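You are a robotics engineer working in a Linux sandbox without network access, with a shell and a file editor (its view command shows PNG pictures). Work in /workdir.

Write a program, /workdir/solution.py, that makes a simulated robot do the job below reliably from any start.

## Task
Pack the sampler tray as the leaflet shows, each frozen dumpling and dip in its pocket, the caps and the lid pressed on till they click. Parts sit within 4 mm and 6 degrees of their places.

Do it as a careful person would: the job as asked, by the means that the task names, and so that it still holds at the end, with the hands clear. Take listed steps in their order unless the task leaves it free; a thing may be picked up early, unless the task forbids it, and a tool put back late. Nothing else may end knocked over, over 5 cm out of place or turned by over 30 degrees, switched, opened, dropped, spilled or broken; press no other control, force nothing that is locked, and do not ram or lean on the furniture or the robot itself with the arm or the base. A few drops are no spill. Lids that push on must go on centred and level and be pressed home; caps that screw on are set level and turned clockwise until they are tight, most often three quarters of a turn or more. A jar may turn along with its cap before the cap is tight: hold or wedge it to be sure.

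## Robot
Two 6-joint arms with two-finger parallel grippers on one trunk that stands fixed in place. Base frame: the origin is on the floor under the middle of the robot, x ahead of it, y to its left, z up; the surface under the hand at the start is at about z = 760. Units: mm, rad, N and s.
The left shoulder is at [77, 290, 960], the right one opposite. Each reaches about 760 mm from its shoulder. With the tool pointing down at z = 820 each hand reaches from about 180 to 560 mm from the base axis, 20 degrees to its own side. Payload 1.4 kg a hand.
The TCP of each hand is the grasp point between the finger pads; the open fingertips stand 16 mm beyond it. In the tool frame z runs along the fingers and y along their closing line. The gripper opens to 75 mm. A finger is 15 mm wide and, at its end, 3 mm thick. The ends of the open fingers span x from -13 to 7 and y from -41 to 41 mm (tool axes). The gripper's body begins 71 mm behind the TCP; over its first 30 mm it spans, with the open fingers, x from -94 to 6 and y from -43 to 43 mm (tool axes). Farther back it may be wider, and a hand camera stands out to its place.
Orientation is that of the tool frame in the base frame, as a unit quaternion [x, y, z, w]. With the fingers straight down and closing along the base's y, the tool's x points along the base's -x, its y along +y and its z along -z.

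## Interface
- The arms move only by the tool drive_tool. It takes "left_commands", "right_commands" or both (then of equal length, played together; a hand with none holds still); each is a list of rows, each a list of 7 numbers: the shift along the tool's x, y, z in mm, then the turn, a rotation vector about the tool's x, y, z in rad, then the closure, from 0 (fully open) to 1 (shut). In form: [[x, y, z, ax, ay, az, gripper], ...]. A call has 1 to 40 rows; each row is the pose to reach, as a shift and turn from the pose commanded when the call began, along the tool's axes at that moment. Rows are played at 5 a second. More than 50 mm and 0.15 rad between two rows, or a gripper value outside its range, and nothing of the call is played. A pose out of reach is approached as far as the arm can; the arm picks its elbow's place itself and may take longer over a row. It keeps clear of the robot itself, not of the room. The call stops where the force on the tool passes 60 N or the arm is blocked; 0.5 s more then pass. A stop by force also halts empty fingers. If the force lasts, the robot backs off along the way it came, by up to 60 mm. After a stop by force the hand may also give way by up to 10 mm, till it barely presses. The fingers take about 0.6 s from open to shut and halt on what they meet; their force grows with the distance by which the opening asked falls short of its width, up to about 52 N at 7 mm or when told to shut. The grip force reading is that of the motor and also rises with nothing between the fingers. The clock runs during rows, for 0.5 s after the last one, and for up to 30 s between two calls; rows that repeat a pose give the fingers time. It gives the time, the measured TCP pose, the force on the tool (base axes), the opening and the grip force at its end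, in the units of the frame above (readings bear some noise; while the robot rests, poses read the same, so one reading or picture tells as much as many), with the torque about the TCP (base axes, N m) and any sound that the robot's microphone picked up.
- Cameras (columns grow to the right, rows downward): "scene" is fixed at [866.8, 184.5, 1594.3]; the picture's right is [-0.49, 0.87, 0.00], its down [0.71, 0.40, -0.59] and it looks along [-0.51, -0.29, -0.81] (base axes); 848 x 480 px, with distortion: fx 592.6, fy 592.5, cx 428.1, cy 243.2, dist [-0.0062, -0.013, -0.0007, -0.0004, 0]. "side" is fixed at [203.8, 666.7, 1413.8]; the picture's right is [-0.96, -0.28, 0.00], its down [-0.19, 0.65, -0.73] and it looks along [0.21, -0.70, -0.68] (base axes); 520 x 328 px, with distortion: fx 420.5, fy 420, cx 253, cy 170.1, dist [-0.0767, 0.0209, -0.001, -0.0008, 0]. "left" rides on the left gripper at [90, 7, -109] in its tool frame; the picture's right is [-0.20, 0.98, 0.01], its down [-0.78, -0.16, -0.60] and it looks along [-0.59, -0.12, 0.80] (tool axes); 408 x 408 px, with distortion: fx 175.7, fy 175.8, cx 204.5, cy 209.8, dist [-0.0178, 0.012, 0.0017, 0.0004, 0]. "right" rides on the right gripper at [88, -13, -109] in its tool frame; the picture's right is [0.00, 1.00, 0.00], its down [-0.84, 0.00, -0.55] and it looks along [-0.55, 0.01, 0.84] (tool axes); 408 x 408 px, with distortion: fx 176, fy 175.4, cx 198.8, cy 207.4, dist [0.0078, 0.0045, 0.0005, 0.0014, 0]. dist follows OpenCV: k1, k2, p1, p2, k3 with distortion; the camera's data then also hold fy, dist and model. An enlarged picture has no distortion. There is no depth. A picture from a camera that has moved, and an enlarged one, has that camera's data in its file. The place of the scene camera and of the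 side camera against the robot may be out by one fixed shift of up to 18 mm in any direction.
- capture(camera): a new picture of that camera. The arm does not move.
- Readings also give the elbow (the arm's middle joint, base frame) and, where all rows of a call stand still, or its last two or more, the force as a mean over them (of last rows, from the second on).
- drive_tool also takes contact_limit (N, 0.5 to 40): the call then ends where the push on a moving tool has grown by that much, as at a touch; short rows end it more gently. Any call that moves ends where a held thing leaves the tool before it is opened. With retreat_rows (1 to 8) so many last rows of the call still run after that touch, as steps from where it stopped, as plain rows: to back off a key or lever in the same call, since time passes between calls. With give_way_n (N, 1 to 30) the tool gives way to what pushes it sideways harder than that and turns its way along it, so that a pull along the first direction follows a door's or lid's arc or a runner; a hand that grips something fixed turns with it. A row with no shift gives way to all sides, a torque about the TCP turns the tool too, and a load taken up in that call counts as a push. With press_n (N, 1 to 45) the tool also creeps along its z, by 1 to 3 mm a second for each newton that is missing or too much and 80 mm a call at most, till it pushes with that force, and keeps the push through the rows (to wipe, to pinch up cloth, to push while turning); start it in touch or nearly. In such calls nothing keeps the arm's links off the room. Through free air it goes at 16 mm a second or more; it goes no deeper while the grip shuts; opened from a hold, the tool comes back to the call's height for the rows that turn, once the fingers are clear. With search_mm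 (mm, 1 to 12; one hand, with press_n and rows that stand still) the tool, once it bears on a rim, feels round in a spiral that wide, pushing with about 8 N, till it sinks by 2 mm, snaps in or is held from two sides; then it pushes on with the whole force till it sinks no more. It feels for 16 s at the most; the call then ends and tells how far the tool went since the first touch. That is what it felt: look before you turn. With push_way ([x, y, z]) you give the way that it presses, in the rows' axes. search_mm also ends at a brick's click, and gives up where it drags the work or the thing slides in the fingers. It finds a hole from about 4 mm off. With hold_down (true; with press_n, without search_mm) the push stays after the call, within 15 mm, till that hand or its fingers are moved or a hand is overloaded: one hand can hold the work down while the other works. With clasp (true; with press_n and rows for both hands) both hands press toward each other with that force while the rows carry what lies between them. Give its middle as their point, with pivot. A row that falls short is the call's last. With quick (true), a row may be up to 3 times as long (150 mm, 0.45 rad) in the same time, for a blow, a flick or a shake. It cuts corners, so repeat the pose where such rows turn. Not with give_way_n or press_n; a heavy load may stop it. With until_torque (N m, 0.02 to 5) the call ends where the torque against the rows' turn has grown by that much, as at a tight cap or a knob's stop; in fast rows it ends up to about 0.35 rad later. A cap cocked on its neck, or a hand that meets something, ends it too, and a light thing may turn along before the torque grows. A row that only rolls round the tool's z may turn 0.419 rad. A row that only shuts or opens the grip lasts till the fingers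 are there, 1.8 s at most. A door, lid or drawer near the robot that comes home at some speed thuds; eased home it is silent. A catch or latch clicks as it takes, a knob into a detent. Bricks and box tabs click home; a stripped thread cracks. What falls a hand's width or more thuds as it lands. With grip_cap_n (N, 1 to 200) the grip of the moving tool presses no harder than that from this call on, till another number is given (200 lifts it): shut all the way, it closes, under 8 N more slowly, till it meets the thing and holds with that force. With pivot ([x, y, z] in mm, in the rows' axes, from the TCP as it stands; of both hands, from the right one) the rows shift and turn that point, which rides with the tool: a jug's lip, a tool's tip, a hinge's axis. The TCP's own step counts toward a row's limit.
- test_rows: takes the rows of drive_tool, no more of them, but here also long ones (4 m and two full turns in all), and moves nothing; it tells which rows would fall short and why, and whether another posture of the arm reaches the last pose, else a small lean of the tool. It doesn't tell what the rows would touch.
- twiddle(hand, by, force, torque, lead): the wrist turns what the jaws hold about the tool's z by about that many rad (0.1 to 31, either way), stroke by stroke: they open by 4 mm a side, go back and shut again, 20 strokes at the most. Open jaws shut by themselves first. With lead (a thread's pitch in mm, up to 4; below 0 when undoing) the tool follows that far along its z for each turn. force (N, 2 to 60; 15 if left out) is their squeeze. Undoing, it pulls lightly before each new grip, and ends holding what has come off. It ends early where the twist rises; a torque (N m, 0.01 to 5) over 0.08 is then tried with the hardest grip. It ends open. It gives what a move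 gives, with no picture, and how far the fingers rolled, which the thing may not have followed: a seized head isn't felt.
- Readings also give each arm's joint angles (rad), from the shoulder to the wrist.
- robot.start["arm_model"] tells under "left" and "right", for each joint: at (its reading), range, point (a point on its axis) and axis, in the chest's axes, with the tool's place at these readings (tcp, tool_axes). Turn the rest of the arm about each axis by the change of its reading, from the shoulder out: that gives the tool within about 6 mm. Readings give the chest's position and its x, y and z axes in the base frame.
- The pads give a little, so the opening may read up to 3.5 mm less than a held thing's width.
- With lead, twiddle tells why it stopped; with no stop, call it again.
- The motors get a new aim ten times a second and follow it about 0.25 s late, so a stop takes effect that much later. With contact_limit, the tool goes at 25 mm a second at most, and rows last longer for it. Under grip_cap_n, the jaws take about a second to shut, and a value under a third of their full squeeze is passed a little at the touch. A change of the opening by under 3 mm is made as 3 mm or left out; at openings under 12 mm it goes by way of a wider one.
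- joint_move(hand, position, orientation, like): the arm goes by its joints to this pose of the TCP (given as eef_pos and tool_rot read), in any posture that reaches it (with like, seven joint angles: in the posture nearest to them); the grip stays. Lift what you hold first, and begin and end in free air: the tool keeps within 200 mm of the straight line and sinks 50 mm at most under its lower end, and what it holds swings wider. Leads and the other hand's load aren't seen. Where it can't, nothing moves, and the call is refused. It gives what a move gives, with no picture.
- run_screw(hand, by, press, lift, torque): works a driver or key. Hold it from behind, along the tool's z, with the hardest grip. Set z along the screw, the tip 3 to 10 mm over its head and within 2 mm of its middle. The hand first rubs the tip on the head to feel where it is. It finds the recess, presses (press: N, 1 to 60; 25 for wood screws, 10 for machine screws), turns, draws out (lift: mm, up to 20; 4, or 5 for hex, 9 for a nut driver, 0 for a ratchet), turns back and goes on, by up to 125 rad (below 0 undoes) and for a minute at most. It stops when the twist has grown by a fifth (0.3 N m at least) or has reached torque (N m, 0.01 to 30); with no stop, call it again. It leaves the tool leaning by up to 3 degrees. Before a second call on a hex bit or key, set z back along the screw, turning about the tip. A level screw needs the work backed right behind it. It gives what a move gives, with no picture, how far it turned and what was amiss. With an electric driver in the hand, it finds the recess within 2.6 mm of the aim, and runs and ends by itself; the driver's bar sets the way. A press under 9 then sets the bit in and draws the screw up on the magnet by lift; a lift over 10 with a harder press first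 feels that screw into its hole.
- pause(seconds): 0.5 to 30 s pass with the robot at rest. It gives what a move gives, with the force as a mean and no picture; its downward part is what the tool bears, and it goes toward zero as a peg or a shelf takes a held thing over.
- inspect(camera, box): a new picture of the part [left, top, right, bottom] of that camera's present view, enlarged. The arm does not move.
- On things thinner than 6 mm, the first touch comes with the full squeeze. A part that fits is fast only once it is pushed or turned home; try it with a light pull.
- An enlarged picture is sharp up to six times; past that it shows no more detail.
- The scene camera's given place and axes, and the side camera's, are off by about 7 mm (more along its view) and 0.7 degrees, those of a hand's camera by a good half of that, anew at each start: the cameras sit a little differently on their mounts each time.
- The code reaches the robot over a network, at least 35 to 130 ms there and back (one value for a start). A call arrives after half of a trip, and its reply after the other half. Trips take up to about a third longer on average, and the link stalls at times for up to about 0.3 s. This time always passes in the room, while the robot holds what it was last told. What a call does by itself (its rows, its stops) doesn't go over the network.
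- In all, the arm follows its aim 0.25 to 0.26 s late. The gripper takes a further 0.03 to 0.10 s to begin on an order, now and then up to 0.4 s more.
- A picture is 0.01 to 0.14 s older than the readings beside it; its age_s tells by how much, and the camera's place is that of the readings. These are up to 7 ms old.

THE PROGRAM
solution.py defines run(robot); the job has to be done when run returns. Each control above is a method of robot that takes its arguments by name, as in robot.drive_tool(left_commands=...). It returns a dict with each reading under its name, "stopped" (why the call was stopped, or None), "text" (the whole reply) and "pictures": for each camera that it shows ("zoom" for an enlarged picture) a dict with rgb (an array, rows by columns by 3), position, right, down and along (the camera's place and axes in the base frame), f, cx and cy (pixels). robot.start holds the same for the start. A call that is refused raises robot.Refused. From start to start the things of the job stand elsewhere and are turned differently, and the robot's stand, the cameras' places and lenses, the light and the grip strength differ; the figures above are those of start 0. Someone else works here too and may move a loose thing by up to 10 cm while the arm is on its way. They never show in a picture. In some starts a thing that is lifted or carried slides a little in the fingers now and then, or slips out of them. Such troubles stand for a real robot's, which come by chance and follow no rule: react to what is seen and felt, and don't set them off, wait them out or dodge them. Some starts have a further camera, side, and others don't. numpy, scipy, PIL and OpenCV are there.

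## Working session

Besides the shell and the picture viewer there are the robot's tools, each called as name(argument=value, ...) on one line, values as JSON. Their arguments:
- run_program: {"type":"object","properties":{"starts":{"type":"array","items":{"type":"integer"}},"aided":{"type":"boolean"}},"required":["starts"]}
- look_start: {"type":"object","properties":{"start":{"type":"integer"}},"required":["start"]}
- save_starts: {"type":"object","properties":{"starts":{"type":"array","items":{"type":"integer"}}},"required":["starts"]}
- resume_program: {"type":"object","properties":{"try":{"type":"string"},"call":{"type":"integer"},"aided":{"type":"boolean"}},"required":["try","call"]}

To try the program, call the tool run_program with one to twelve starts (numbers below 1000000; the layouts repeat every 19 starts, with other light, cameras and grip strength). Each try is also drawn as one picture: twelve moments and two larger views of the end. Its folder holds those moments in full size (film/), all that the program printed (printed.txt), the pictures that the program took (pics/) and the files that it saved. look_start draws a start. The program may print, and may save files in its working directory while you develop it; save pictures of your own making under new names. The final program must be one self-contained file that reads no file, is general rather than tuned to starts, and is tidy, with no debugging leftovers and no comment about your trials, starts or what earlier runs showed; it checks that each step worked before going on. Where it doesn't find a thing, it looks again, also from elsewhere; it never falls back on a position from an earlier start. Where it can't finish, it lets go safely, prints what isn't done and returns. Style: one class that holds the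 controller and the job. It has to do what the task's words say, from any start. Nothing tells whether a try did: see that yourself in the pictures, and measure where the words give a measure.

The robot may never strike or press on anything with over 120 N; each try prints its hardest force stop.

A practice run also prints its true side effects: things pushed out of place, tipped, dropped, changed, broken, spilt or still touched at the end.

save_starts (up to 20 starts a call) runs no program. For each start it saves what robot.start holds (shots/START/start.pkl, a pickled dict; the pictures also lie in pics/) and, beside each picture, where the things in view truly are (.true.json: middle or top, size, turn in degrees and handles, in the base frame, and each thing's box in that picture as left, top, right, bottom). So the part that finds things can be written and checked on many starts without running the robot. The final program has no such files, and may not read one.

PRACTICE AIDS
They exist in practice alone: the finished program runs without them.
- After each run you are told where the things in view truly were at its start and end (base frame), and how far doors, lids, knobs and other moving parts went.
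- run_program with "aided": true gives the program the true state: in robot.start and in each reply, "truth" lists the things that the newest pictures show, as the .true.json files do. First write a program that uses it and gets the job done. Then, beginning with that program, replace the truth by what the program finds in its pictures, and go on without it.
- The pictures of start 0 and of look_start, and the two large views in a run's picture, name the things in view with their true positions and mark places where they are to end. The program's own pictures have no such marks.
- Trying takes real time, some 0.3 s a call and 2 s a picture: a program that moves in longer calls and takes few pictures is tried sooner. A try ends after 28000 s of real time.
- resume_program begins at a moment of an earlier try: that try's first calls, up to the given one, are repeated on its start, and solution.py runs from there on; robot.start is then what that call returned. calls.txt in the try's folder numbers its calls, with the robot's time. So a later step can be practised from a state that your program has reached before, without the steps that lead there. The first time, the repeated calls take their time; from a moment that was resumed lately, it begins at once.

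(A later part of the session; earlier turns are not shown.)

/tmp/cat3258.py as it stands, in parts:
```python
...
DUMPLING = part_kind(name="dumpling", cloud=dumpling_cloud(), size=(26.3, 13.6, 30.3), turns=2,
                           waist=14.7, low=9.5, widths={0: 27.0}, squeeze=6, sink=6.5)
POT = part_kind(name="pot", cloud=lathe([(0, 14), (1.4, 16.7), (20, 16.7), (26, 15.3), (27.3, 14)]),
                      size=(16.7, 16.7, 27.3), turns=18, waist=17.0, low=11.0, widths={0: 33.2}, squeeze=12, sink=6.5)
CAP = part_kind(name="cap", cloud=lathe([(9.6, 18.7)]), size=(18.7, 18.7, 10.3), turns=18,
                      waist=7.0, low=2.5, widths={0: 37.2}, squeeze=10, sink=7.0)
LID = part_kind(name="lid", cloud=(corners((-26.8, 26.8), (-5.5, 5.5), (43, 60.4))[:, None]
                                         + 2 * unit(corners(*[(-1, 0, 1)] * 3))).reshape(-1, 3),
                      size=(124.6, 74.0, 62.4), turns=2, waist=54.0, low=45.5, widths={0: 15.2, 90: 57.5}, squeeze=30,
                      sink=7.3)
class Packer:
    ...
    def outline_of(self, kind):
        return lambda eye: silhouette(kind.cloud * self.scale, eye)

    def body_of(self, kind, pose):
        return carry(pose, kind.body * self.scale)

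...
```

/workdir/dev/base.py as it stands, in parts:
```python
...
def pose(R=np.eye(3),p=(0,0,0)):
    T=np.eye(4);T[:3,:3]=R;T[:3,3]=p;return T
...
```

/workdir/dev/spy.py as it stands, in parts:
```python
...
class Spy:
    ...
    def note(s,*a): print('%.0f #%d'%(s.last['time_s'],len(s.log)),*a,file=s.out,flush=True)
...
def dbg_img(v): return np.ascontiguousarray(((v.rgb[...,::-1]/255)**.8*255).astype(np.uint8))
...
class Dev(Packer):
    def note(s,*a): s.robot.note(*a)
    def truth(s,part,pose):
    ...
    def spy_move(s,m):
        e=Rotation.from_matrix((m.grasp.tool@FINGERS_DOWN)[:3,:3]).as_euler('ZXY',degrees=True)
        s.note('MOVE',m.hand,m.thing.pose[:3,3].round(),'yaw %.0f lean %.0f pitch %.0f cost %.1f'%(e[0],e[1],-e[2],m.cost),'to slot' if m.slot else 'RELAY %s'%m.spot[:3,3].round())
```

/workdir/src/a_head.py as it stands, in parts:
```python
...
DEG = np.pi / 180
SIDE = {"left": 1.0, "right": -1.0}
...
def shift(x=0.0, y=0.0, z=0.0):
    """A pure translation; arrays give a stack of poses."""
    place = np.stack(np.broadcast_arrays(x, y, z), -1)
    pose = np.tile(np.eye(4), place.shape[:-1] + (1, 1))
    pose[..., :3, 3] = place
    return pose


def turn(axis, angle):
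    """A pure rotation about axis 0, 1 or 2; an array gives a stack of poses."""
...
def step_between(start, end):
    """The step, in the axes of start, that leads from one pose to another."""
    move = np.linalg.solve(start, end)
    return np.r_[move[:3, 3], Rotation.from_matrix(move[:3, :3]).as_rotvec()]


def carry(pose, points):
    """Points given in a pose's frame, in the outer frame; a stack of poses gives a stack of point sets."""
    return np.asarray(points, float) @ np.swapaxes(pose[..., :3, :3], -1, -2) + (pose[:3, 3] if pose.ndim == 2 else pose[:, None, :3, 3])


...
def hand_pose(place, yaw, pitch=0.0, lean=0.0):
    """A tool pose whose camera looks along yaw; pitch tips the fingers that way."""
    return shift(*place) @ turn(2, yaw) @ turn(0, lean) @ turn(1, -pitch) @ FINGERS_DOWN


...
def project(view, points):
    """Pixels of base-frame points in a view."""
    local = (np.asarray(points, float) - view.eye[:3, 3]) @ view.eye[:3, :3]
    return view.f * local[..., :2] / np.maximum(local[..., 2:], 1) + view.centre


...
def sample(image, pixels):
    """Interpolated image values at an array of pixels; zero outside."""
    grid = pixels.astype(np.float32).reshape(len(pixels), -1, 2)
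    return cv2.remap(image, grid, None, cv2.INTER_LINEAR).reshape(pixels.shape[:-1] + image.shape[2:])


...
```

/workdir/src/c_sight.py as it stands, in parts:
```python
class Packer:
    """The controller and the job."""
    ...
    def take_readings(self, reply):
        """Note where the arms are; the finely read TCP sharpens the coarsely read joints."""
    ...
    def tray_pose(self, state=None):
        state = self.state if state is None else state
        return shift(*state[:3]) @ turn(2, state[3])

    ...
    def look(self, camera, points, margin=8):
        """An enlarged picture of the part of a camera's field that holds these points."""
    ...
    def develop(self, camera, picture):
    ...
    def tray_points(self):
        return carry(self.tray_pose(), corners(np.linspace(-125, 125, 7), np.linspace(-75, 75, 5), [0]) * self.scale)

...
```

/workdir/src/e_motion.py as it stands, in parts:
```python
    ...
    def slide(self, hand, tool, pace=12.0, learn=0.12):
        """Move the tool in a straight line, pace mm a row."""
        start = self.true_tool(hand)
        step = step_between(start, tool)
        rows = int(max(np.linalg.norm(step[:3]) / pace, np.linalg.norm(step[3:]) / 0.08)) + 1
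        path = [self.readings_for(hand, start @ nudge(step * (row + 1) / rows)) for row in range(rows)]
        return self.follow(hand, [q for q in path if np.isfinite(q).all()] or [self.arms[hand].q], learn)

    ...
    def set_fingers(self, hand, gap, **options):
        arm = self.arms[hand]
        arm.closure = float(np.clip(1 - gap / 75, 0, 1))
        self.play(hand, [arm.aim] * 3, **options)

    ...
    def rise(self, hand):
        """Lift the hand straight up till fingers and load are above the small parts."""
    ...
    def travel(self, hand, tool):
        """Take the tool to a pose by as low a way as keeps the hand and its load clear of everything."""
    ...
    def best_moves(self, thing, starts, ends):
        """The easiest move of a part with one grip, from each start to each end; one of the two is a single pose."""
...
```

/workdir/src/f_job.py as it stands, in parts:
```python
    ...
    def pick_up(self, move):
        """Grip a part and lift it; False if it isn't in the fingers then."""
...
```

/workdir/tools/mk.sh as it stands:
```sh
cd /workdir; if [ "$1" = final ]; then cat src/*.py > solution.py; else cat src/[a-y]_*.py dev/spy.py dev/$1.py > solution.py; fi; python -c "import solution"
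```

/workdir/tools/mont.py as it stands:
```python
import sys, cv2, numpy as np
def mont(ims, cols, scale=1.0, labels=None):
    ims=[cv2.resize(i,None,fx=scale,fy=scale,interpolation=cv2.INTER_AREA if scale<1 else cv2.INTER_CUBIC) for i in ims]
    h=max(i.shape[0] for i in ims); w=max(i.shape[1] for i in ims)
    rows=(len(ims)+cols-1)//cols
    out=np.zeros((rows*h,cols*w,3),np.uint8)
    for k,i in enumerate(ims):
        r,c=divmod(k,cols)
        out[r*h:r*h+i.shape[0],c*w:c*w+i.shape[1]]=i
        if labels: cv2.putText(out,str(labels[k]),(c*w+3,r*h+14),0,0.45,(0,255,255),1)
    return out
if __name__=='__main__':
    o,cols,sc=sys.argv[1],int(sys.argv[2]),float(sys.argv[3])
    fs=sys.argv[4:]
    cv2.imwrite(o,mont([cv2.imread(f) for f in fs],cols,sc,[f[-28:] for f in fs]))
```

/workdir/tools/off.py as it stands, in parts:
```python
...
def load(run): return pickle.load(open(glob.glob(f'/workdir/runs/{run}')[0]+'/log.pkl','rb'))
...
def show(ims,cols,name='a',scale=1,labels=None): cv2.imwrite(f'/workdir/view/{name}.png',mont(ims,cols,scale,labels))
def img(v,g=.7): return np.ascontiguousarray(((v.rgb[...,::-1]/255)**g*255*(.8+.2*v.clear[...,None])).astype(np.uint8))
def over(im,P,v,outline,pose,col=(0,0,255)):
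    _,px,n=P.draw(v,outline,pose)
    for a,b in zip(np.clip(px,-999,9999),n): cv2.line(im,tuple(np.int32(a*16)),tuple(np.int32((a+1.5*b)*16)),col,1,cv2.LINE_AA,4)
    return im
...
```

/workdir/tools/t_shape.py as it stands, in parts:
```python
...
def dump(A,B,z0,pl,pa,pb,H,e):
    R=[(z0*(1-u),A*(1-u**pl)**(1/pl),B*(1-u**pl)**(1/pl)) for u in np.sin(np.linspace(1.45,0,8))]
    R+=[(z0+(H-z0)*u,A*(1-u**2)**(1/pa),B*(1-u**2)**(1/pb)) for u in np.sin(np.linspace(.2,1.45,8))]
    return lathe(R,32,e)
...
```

```bash
cd /workdir && grep -A22 -m1 "STEP" runs/012_start32/notes.txt | cut -c1-170; echo; grep -A44 -m1 "STEP 3" runs/012_start37/notes.txt | cut -c1-170; grep "redpot\|teallid" runs/012_start17/notes.txt | cut -c1-150 | head; grep -A8 -m2 "STEP 10" runs/012_start37/notes.txt | cut -c1-170
```

```text
341 #241 STEP 0 white dumpling
341 #241 MOVE left [322. 351. 770.] yaw 0 lean 3 pitch 36 cost 1.9 to slot
348 #244     confirm_whitedumpling sup 0.80 shown 1.00 sur 1.3 [-0.7 -0.8 -0.4 -0.   0.1  0.6] fit-true [-6.5  1.8 -0.5] yaw 1 tilt 0
349 #245 TEXT None ["left hand out of reach, approached as far as the arm can: row 3 (row 3: the arm would meet the robot's body; short by 8.0 mm and 0.0 rad)"] []
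356 #252     settle 7 [ 4.6 -1.  -2.4  0.6  1.6 -0.1]
356 #253     confirm_whitedumpling sup 0.75 shown 1.00 sur 1.0 [ 0.6  0.8 -0.3  0.   0.  -0.2] fit-true [-5.9  2.7 -0.7] yaw 1 tilt 0
357 #254 TEXT None ["left hand out of reach, approached as far as the arm can: row 1 (row 1: the arm would meet the robot's body; short by 8.0 mm and 0.017 rad)"] []
358 #255 TEXT None ["left hand out of reach, approached as far as the arm can: row 1 (row 1: the arm would meet the robot's body; short by 7.0 mm and 0.017 rad)"] []
358 #256 TEXT None ["left hand out of reach, approached as far as the arm can: row 1 (row 1: the arm would meet the robot's body; short by 7.0 mm and 0.017 rad)"] []
363 #261     settle 7 [-11.8  -0.  -23.1   0.4   1.3  -0.3]
363 #262     confirm_whitedumpling sup 0.72 shown 1.00 sur 0.4 [ 1.1 -0.  -0.1  0.   0.1 -0.6] fit-true [-4.8  2.6 -0.8] yaw 0 tilt 0
365 #263 STEP 0 white dumpling
365 #263 MOVE left [323. 351. 770.] yaw 0 lean 3 pitch 36 cost 1.9 to slot
366 #265     confirm_whitedumpling sup 0.95 shown 1.00 sur 0.7 [-1.   1.1 -0.2  0.   0.1 -0.1] fit-true [-5.7  3.7 -1. ] yaw -0 tilt 0
375 #273     settle 7 [-13.8   0.7 -20.3   0.5   1.5  -0.2]
375 #274     confirm_whitedumpling sup 0.87 shown 1.00 sur 0.1 [ 0.2 -0.8 -0.  -0.   0.   0.3] fit-true [-5.5  2.9 -1. ] yaw 0 tilt 0
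384 #282     settle 7 [-14.2   0.6 -22.2   0.5   1.4  -0.3]
384 #283     confirm_whitedumpling sup 0.65 shown 1.00 sur 0.9 [ 2.4 -0.9 -0.2  0.   0.2 -0.9] fit-true [-3.1  2.  -1.2] yaw -1 tilt 0
386 #284 STEP 0 white dumpling
386 #284 MOVE left [325. 351. 769.] yaw 0 lean 3 pitch 36 cost 1.9 to slot
387 #286     confirm_whitedumpling sup 0.95 shown 1.00 sur 0.3 [-2.   0.9 -0.   0.   0.   0.5] fit-true [-5.1  3.  -1.2] yaw -0 tilt 0
396 #294     settle 7 [-17.3   1.2 -21.2   0.5   1.   -0.4]
396 #295     confirm_whitedumpling sup 0.75 shown 1.00 sur 0.5 [ 0.8 -0.  -0.1  0.   0.1  1.3] fit-true [-4.2  2.9 -1.3] yaw 1 tilt 0

499 #348 STEP 3 green dumpling
499 #348 MOVE left [452. 165. 773.] yaw -0 lean 0 pitch 24 cost 1.0 to slot
505 #350     confirm_greendumpling sup 0.60 shown 1.00 sur 1.0 [-6.   2.6 -0.1  0.   0.  -2.9] fit-true [-5.9 -0.6  3.7] yaw -3 tilt 0
505 #350 STEP 3 green dumpling
508 #352     survey_greendumpling sup 0.88 shown 1.00 sur 0.4 [-1.  -0.5 -0.4  0.1  0.1 -3.4] fit-true [-3.7  3.5 -0.4] yaw -0 tilt 0
509 #354     locate_greendumpling sup 1.00 shown 1.00 sur 0.6 [ 0.6  1.6 -2.9 -0.1 -0.  -0.1] fit-true [-4.2  5.1 -2.9] yaw -1 tilt 0
512 #356     locate_greendumpling sup 1.00 shown 1.00 sur 0.5 [ 1.1 -2.9 -1.4  0.4  0.1  0.1] fit-true [-1.1  1.8 -1.4] yaw -0 tilt 0
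512 #356 locate green dumpling [449.52 167.47  -0.65]
512 #356 MOVE left [521.  86. 769.] yaw -0 lean 0 pitch 24 cost 1.1 to slot
515 #358     confirm_greendumpling sup 0.87 shown 1.00 sur 1.1 [-4.2  1.4 -0.3  0.   0.1 -0.9] fit-true [-3.5  0.4 -0.2] yaw -0 tilt 0
518 #360     settle 1 [-0.2  1.2  0.8  0.1 -0.  -0.2]
518 #361     confirm_greendumpling sup 0.82 shown 1.00 sur 1.0 [-0.4  0.  -0.3 -0.   0.1  0.2] fit-true [-3.8  0.2 -0.5] yaw -0 tilt 0
520 #363     settle 1 [-0.6  0.5 -0.5  0.1  0.1 -0.1]
520 #364     confirm_greendumpling sup 0.72 shown 1.00 sur 0.9 [-1.4 -0.2 -0.2 -0.   0.1 -1.9] fit-true [-4.7 -0.9 -0.8] yaw -2 tilt 0
523 #365 gripped 23.6 25.77339138970638 [-1.19  0.87  0.09  0.01 -0.   -0.03]
525 #366 TEXT stopped in row 3 (left hand): the held thing left the tool; the commanded pose is now the measured one ['stopped in row 3 (left hand): the held thing left t
525 #366 lost 9.8
526 #367 STEP 3 green dumpling
528 #369     survey_greendumpling sup 0.90 shown 1.00 sur 0.7 [-1.5  0.6  1.5  0.  -0.1  4.9] fit-true [-2.3  3.8  1.5] yaw -0 tilt 0
530 #371     locate_greendumpling sup 1.00 shown 1.00 sur 0.6 [ 0.7  1.8 -2.6 -0.3 -0.1  0.2] fit-true [-2.7  5.7 -2.6] yaw 0 tilt 0
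533 #373     locate_greendumpling sup 0.97 shown 1.00 sur 0.8 [-0.2 -1.3 -2.2  0.5  0.4  0.5] fit-true [-1.7  2.6 -2.2] yaw 0 tilt 0
533 #373 locate green dumpling [522.15  89.09  -0.7 ]
533 #373     survey_greendumpling sup 1.00 shown 1.00 sur 0.6 [ 1.4 -3.4  0.9  0.   0.1 -2.9] fit-true [-1.3  2.3  0.9] yaw 0 tilt 0
533 #373 MOVE left [522.  89. 765.] yaw -0 lean 0 pitch 24 cost 1.1 to slot
536 #375     confirm_greendumpling sup 0.95 shown 1.00 sur 1.2 [-0.1 -1.   0.3  0.  -0.2 -0.2] fit-true [-0.7  3.1 -3.7] yaw 0 tilt 0
537 #376     settle 0 [-1.5 -0.5 -1.6  0.  -0.2 -0.1]
537 #377     confirm_greendumpling sup 0.87 shown 1.00 sur 1.1 [-1.3 -1.4  0.3  0.  -0.1  0.7] fit-true [-1.   1.2 -3.4] yaw 1 tilt 0
542 #381     settle 3 [0.5 0.7 0.3 0.1 0.1 0. ]
542 #382     confirm_greendumpling sup 0.87 shown 1.00 sur 0.6 [-0.1 -0.1  0.2  0.  -0.   0.1] fit-true [-1.   1.  -3.2] yaw 1 tilt 0
544 #383 gripped 24.8 25.77339138970638 [ 1.1  -2.16  0.49 -0.   -0.01  0.  ]
546 #385     held_greendumpling sup 0.89 shown 0.63 sur 2.3 [-0.5  2.1 -0.1 -0.1  1.5 -1.7] fit-true [-1.9  1.1 -3. ] yaw -0 tilt 0
551 #387     tray sup 0.96 shown 0.43 sur 2.3 [-1.1  0.9 -0.8  0.  -0.   0.1] 
551 #387     held_greendumpling sup 0.81 shown 0.62 sur 0.7 [-0.2 -0.1 -0.1 -0.1  0.6 -0.3] fit-true [-0.2  1.3 -0.6] yaw -1 tilt 2
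553 #389     tray sup 0.89 shown 0.35 sur 1.8 [-0.6  0.6 -0.7  0.1  0.   0.1] 
553 #389     held_greendumpling sup 0.86 shown 0.60 sur 0.4 [-0.3  0.   0.  -0.   0.4  0. ] fit-true [ 0.1  0.9 -0.7] yaw -0 tilt 2
560 #396     settle 7 [ 0.7 -0.5 -0.3 -0.   0.5  0.3]
561 #397 lower 0 [-0.66 -1.68  1.13 -0.13  0.18 -0.02] [-0.9, 1.5, 0.8] 24.8
564 #400     tray sup 0.92 shown 0.43 sur 1.3 [ 0.2 -0.1 -0.5  0.  -0.  -0.1] 
564 #400     check_slot_greendumpling sup 0.82 shown 1.00 sur 0.7 [ 1.1  0.9 -0.1 -0.   0.5 -1.8] fit-true [0.3 1.8 0.9] yaw 0 tilt 0
564 #400 check green dumpling 0.82 [ 1.07  0.86 -0.11 -0.05  0.52 -1.84]
564 #400 STEP 4 green dumpling
564 #400 MOVE left [388. 205. 765.] yaw -0 lean 0 pitch 12 cost 0.3 to slot
570 #402     confirm_greendumpling sup 0.98 shown 1.00 sur 1.0 [-0.6  0.7  0.3  0.  -0.1 -0.2] fit-true [-3.3  0.5 -3.3] yaw -0 tilt 0
572 #403     settle 0 [ 1.2  1.  -0.9  0.1  0.2  0.3]
572 #404     confirm_greendumpling sup 0.97 shown 1.00 sur 0.7 [-0.7 -0.7  0.2 -0.  -0.1  0.1] fit-true [-2.9 -0.4 -3.1] yaw -0 tilt 0
342 #236     survey_redpot sup 1.00 shown 1.00 sur 0.9 [-0.8 -0.1  2.6 -0.1  0.1  0. ] fit-true [-0.8 -1.9  2.6] yaw -0 tilt 0
344 #238     locate_redpot sup 0.92 shown 1.00 sur 0.8 [-2.3  2.   3.2 -0.2 -0.2  0. ] fit-true [-3.1  0.1  3.2] yaw -0 tilt 0
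347 #240     locate_redpot sup 0.00 shown 1.00 sur 0.5 [ 0.  -0.2  0.2  0.5 -0.1  0. ] fit-true [-0.8 -2.2  0.2] yaw -0 tilt 0
380 #261     survey_teallid sup 0.65 shown 0.67 sur 0.4 [ 1.3  1.8  0.  -0.2  0.1  2.7] fit-true [-18.5 -13.8   0. ] yaw -0 tilt 0
814 #604 STEP 10 red pot
814 #604 MOVE right [ 221. -307.  765.] yaw -0 lean 0 pitch 6 cost 0.0 to slot
816 #605 TEXT None ["right hand out of reach, approached as far as the arm can: row 8 (row 8: the arm would meet the robot's body; short by 17.0 mm and 0.0 rad)"] []
816 #606     confirm_redpot sup 0.90 shown 1.00 sur 0.4 [-1.7  0.5  0.  -0.1 -0.1 -0. ] fit-true [-1.   0.4  1.2] yaw -0 tilt 0
821 #610 TEXT None ["right hand out of reach, approached as far as the arm can: row 1 (row 1: the arm would meet the robot's body; short by 5.0 mm and 0.017 rad)"] []
825 #614     settle 7 [-1.6  2.1  5.4  0.   1.7 -0.2]
825 #615     confirm_redpot sup 0.00 shown 1.00 sur 0.1 [ 0.2  0.1 -0.  -0.  -0.  -0. ] fit-true [-0.8  0.6  1.2] yaw -0 tilt 0
826 #616 STEP 10 red pot
829 #618     survey_redpot sup 0.87 shown 1.00 sur 0.4 [-0.8 -0.6  0.6 -0.1  0.2  0. ] fit-true [-0.4 -0.3  0.6] yaw -0 tilt 0
831 #620     locate_redpot sup 0.88 shown 1.00 sur 0.7 [ 0.2  3.7  1.4  0.3 -0.5 -0. ] fit-true [-0.2  3.4  1.4] yaw -0 tilt 0
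834 #622     locate_redpot sup 0.90 shown 1.00 sur 1.4 [-2.1 -2.8  1.9 -1.2  0.2  0. ] fit-true [-2.5 -3.1  1.9] yaw -0 tilt 0
834 #622 locate red pot [ 220.84 -306.61   -3.7 ]
834 #622 MOVE right [ 221. -307.  760.] yaw -0 lean 0 pitch 6 cost 0.0 to slot
836 #623 TEXT None ["right hand out of reach, approached as far as the arm can: row 5 (row 5: the arm would meet the robot's body; short by 10.0 mm and 0.0 rad)"] []
836 #624     confirm_redpot sup 0.67 shown 1.00 sur 1.8 [ 1.1 -0.4  0.5  0.   0.3 -0. ] fit-true [ 1.2 -0.3 -3.2] yaw -0 tilt 0
836 #624 STEP 10 red pot
```

```bash
cd /workdir && cat >> tools/off.py <<'E'
KINDS={k.name:k for k in(DUMPLING,POT,CAP,LID)}
def views(run,want=None):
    L=load(run);P=Packer(SimpleNamespace(start=L['start']));P.note=lambda*a:0;P.spy_fit=lambda*a:0;P.L=L
    for n,e in enumerate(L['log']):
        if e['kind']=='move': P.take_readings(e['r']) if 'left_eef_pos' in e['r'] else 0
        elif want is None or want(n+1,e): P.state=e['state'];v=P.develop(e['c'],e['pic']);v.eye=e['eye'].copy();v.n=n+1;yield P,e,v
E
cat > /tmp/t.py <<'E'
import sys;sys.path.insert(0,'/workdir/tools')
from off import *
ims=[];lab=[]
for run,N in(('012_start17',(240,)),('012_start37',(615,364,))):
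  for P,e,v in views(run,lambda n,e:n in N):
    f=e['fits'][-1];k=KINDS[f['kind']];px=project(v,carry(f['pose'],[(0,0,20)]));t=sample(v.tints,px)[0];print(np.hypot(*t),np.degrees(np.arctan2(t[1],t[0])));ims.append(over(img(v,1),P,v,P.outline_of(k),f['pose']));lab.append(v.n)
for P,e,v in views('012_start17',lambda n,e:n>60):
    px=project(v,[(514,-342,820)])
    if sample(v.clear,px)[0]>.5 and len(ims)<8: t=sample(v.tints,px)[0];print(v.n,np.hypot(*t),np.degrees(np.arctan2(t[1],t[0])),[(f['kind'],round(f['support'],2)) for f in e['fits'] if f['kind']=='lid']);ims.append(img(v,1));lab.append(v.n)
show(ims,4,labels=lab)
E
python /tmp/t.py
```

```text
0.013470392 123.526215
0.32539675 96.34049
0.012728901 -161.88895
77 0.61847675 -171.51582 [('lid', np.float64(0.0)), ('lid', np.float64(0.0)), ('lid', np.float64(0.0)), ('lid', np.float64(0.0)), ('lid', np.float64(0.0)), ('lid', np.float64(0.0))]
93 0.572024 -173.09848 [('lid', np.float64(0.47)), ('lid', np.float64(0.0)), ('lid', np.float64(0.0)), ('lid', np.float64(0.0)), ('lid', np.float64(0.0)), ('lid', np.float64(0.0))]
152 0.37809944 -173.47415 [('lid', np.float64(0.0)), ('lid', np.float64(0.0)), ('lid', np.float64(0.0)), ('lid', np.float64(0.0)), ('lid', np.float64(0.0)), ('lid', np.float64(0.0))]
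183 0.6858267 -173.31793 [('lid', np.float64(0.0)), ('lid', np.float64(0.0)), ('lid', np.float64(0.0)), ('lid', np.float64(0.0)), ('lid', np.float64(0.0)), ('lid', np.float64(0.0))]
234 0.45994407 -175.83339 [('lid', np.float64(0.0)), ('lid', np.float64(0.0)), ('lid', np.float64(0.0)), ('lid', np.float64(0.0)), ('lid', np.float64(0.0)), ('lid', np.float64(0.0))]
```

View /workdir/view/a.png

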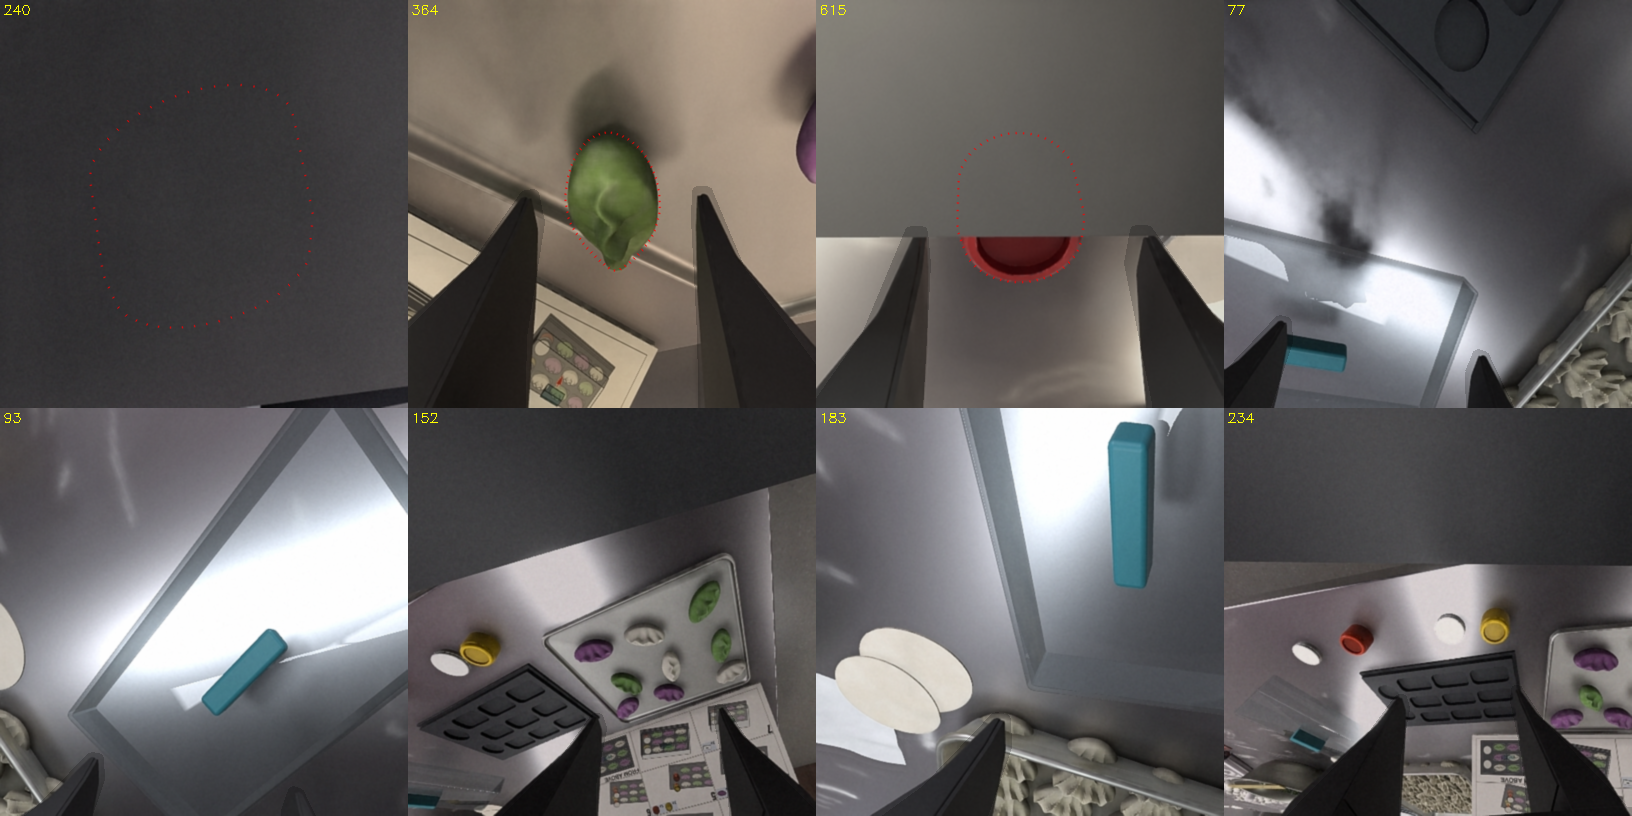

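```bash
cd /workdir && grep -m1 STEP runs/012_start32/notes.txt; cat >> dev/spy.py <<'E'
def restored(robot,run,call):
    L=pickle.load(open(f'/workdir/runs/{run}/log.pkl','rb'));S=Spy(robot);S.start=L['start'];P=S.P=Dev(S);vars(P).update(pickle.loads(L['snaps'][call]))
    for t in P.things+P.slots: t.kind={k.name:k for k in(DUMPLING,POT,CAP,LID)}[t.kind.name]
    S.log=L['log'][:call];S.snaps={k:v for k,v in L['snaps'].items() if k<=call};P.take_readings([e for e in S.log if e['kind']=='move'][-1]['r'])
    return S,P
E
cat > dev/x4.py <<'E'
import re
def run(robot):
    S,P=restored(robot,'012_start32',241);R=[]
    for h,y in(('left',300),('left',0),('right',-500)):
      for z,pitch,yaw in product((785,830,900),(0,20,40),(0,45,90)):
        if y!=300 and (z!=785 or yaw==45): continue
        xs=np.arange(420,120,-8);T=[hand_pose((x,y,z),-yaw*DEG,pitch*DEG) for x in xs]
        try: t=robot.test_rows(**{h+'_commands':[[*step_between(P.arms[h].aim,p).tolist(),0] for p in T]})['text']
        except Exception as e: t=str(e)
        R.append((h,y,z,pitch,yaw,t))
    pickle.dump(R,open('probe.pkl','wb'))
    try:
      D=sorted([t for t in P.things if t.kind is DUMPLING and t.pose[0,3]>330],key=lambda t:-t.pose[0,3]);E=[t for t in P.things if t.kind.name in('pot','cap')]
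      tray=lambda x,y,z:carry(P.tray_pose(),(x,y,z))
      J=[(D[0],tray(-55,22,40),0),(D[1],tray(10,-22,40),0),(D[2],tray(-55,32,45),0),(D[3],(460,290,P.table+40),45),(D[4],(455,230,P.table+45),70),(D[5],(400,300,P.table+45),85),(D[6],tray(10,-14,45),0),(E[0],tray(-50,20,45),0),(E[1],(340,60,P.table+55),0),(E[2],tray(70,30,42),0),(E[3],(340,-60,P.table+55),20)]
      for t,at,roll in J:
        spot=shift(*at)@turn(2,0 if roll else P.state[3]);m=P.best_moves(t,t.pose[None],spot[None])[0];h=m.hand;m.slot=None;m.spot=spot;P.spy_move(m)
        if not P.pick_up(m): P.rise(h);continue
        T=spot@m.put@np.linalg.inv(P.arms[h].hold);P.travel(h,shift(z=40*(roll>0))@T)
        if roll: P.slide(h,shift(z=40*(roll>60))@spot@turn(0,-roll*DEG*SIDE[h])@m.put@np.linalg.inv(P.arms[h].hold))
        P.arms[h].load=None;P.set_fingers(h,60);P.slide(h,shift(z=50)@T);t.pose=shift(*at[:2],P.table+5);P.look('scene',P.tray_points(),60)
        v=P.look(h,P.body_of(t.kind,t.pose),50);cv2.imwrite('drop%04d.png'%len(S.log),dbg_img(v));S.note('DROPPED',t.colour,t.kind.name,roll,P.truth(t,t.pose))
    except Exception: S.note(traceback.format_exc());print('crashed')
E
sh tools/mk.sh x4
```

```text
341 #241 STEP 0 white dumpling
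```

resume_program(try="012_start32", call=241, aided=true)

```text
start 32: the program ran to its end; ended at 529 s after 171 calls; force stops 0; side effects: none; picture: runs/013_start32/film.png
truly, at the start (base frame, mm): black sampler tray middle [474.0, -40.0, 768.0], turned -97.0 degrees; frozen white dumpling middle [325.0, 350.0, 781.0], turned 179.0 degrees; frozen white dumpling middle [341.0, 281.0, 781.0], turned -164.0 degrees; frozen white dumpling middle [334.0, 197.0, 781.0], turned 148.0 degrees; frozen green dumpling middle [466.0, 343.0, 781.0], turned 50.0 degrees; frozen green dumpling middle [401.0, 260.0, 781.0], turned -73.0 degrees; frozen green dumpling middle [383.0, 363.0, 781.0], turned 117.0 degrees; frozen purple dumpling middle [464.0, 198.0, 781.0], turned 7.0 degrees; frozen purple dumpling middle [441.0, 275.0, 781.0], turned 125.0 degrees; frozen purple dumpling middle [393.0, 186.0, 781.0], turned -140.0 degrees; red dip pot middle [342.0, 102.0, 776.0], turned 66.0 degrees; yellow dip pot middle [327.0, 29.0, 776.0], turned 89.0 degrees; white pot cap middle [330.0, -84.0, 767.0], turned 3.0 degrees; white pot cap middle [332.0, -155.0, 767.0], turned 104.0 degrees; clear sampler lid middle [489.0, -305.0, 793.0], turned -5.0 degrees; frozen dumpling tray middle [401.0, 276.0, 768.0], turned -86.0 degrees
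truly, at the end (base frame, mm): black sampler tray middle [474.0, -40.0, 768.0], turned -97.0 degrees; frozen white dumpling middle [335.0, 366.0, 781.0], turned 177.0 degrees; frozen white dumpling middle [351.0, 308.0, 781.0], turned -172.0 degrees; frozen white dumpling middle [340.0, 212.0, 781.0], turned 146.0 degrees; frozen green dumpling middle [522.0, -31.0, 780.0], turned -102.0 degrees; frozen green dumpling middle [465.0, 325.0, 777.0], turned 10.0 degrees; frozen green dumpling middle [404.0, 241.0, 779.0], turned 112.0 degrees; frozen purple dumpling middle [452.0, -56.0, 788.0], turned -96.0 degrees; frozen purple dumpling middle [530.0, 39.0, 780.0], turned 95.0 degrees; frozen purple dumpling middle [448.0, 237.0, 777.0], turned -61.0 degrees; red dip pot middle [305.0, 12.0, 776.0], turned 50.0 degrees; yellow dip pot middle [310.0, -22.0, 776.0], turned 102.0 degrees; white pot cap middle [330.0, -84.0, 767.0], turned 3.0 degrees; white pot cap middle [331.0, -153.0, 767.0], turned 104.0 degrees; clear sampler lid middle [489.0, -305.0, 793.0], turned -5.0 degrees; frozen dumpling tray middle [410.0, 291.0, 768.0], turned -88.0 degrees
```

```bash
cd /workdir && ls && wc -l src/* dev/*
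```

```text
dev
leaflet_rect.png
pics
runs
shots
solution.py
src
start0
tools
view
   226 src/a_head.py
   108 src/b_shapes.py
   362 src/c_sight.py
   151 src/d_parts.py
   232 src/e_motion.py
   242 src/f_job.py
    86 dev/base.py
    30 dev/exp1.py
    21 dev/exp2.py
    29 dev/exp3.py
    37 dev/exp4.py
     5 dev/full.py
    72 dev/spy.py
    91 dev/x1.py
    22 dev/x2.py
    17 dev/x3.py
    23 dev/x4.py
  1754 total
```

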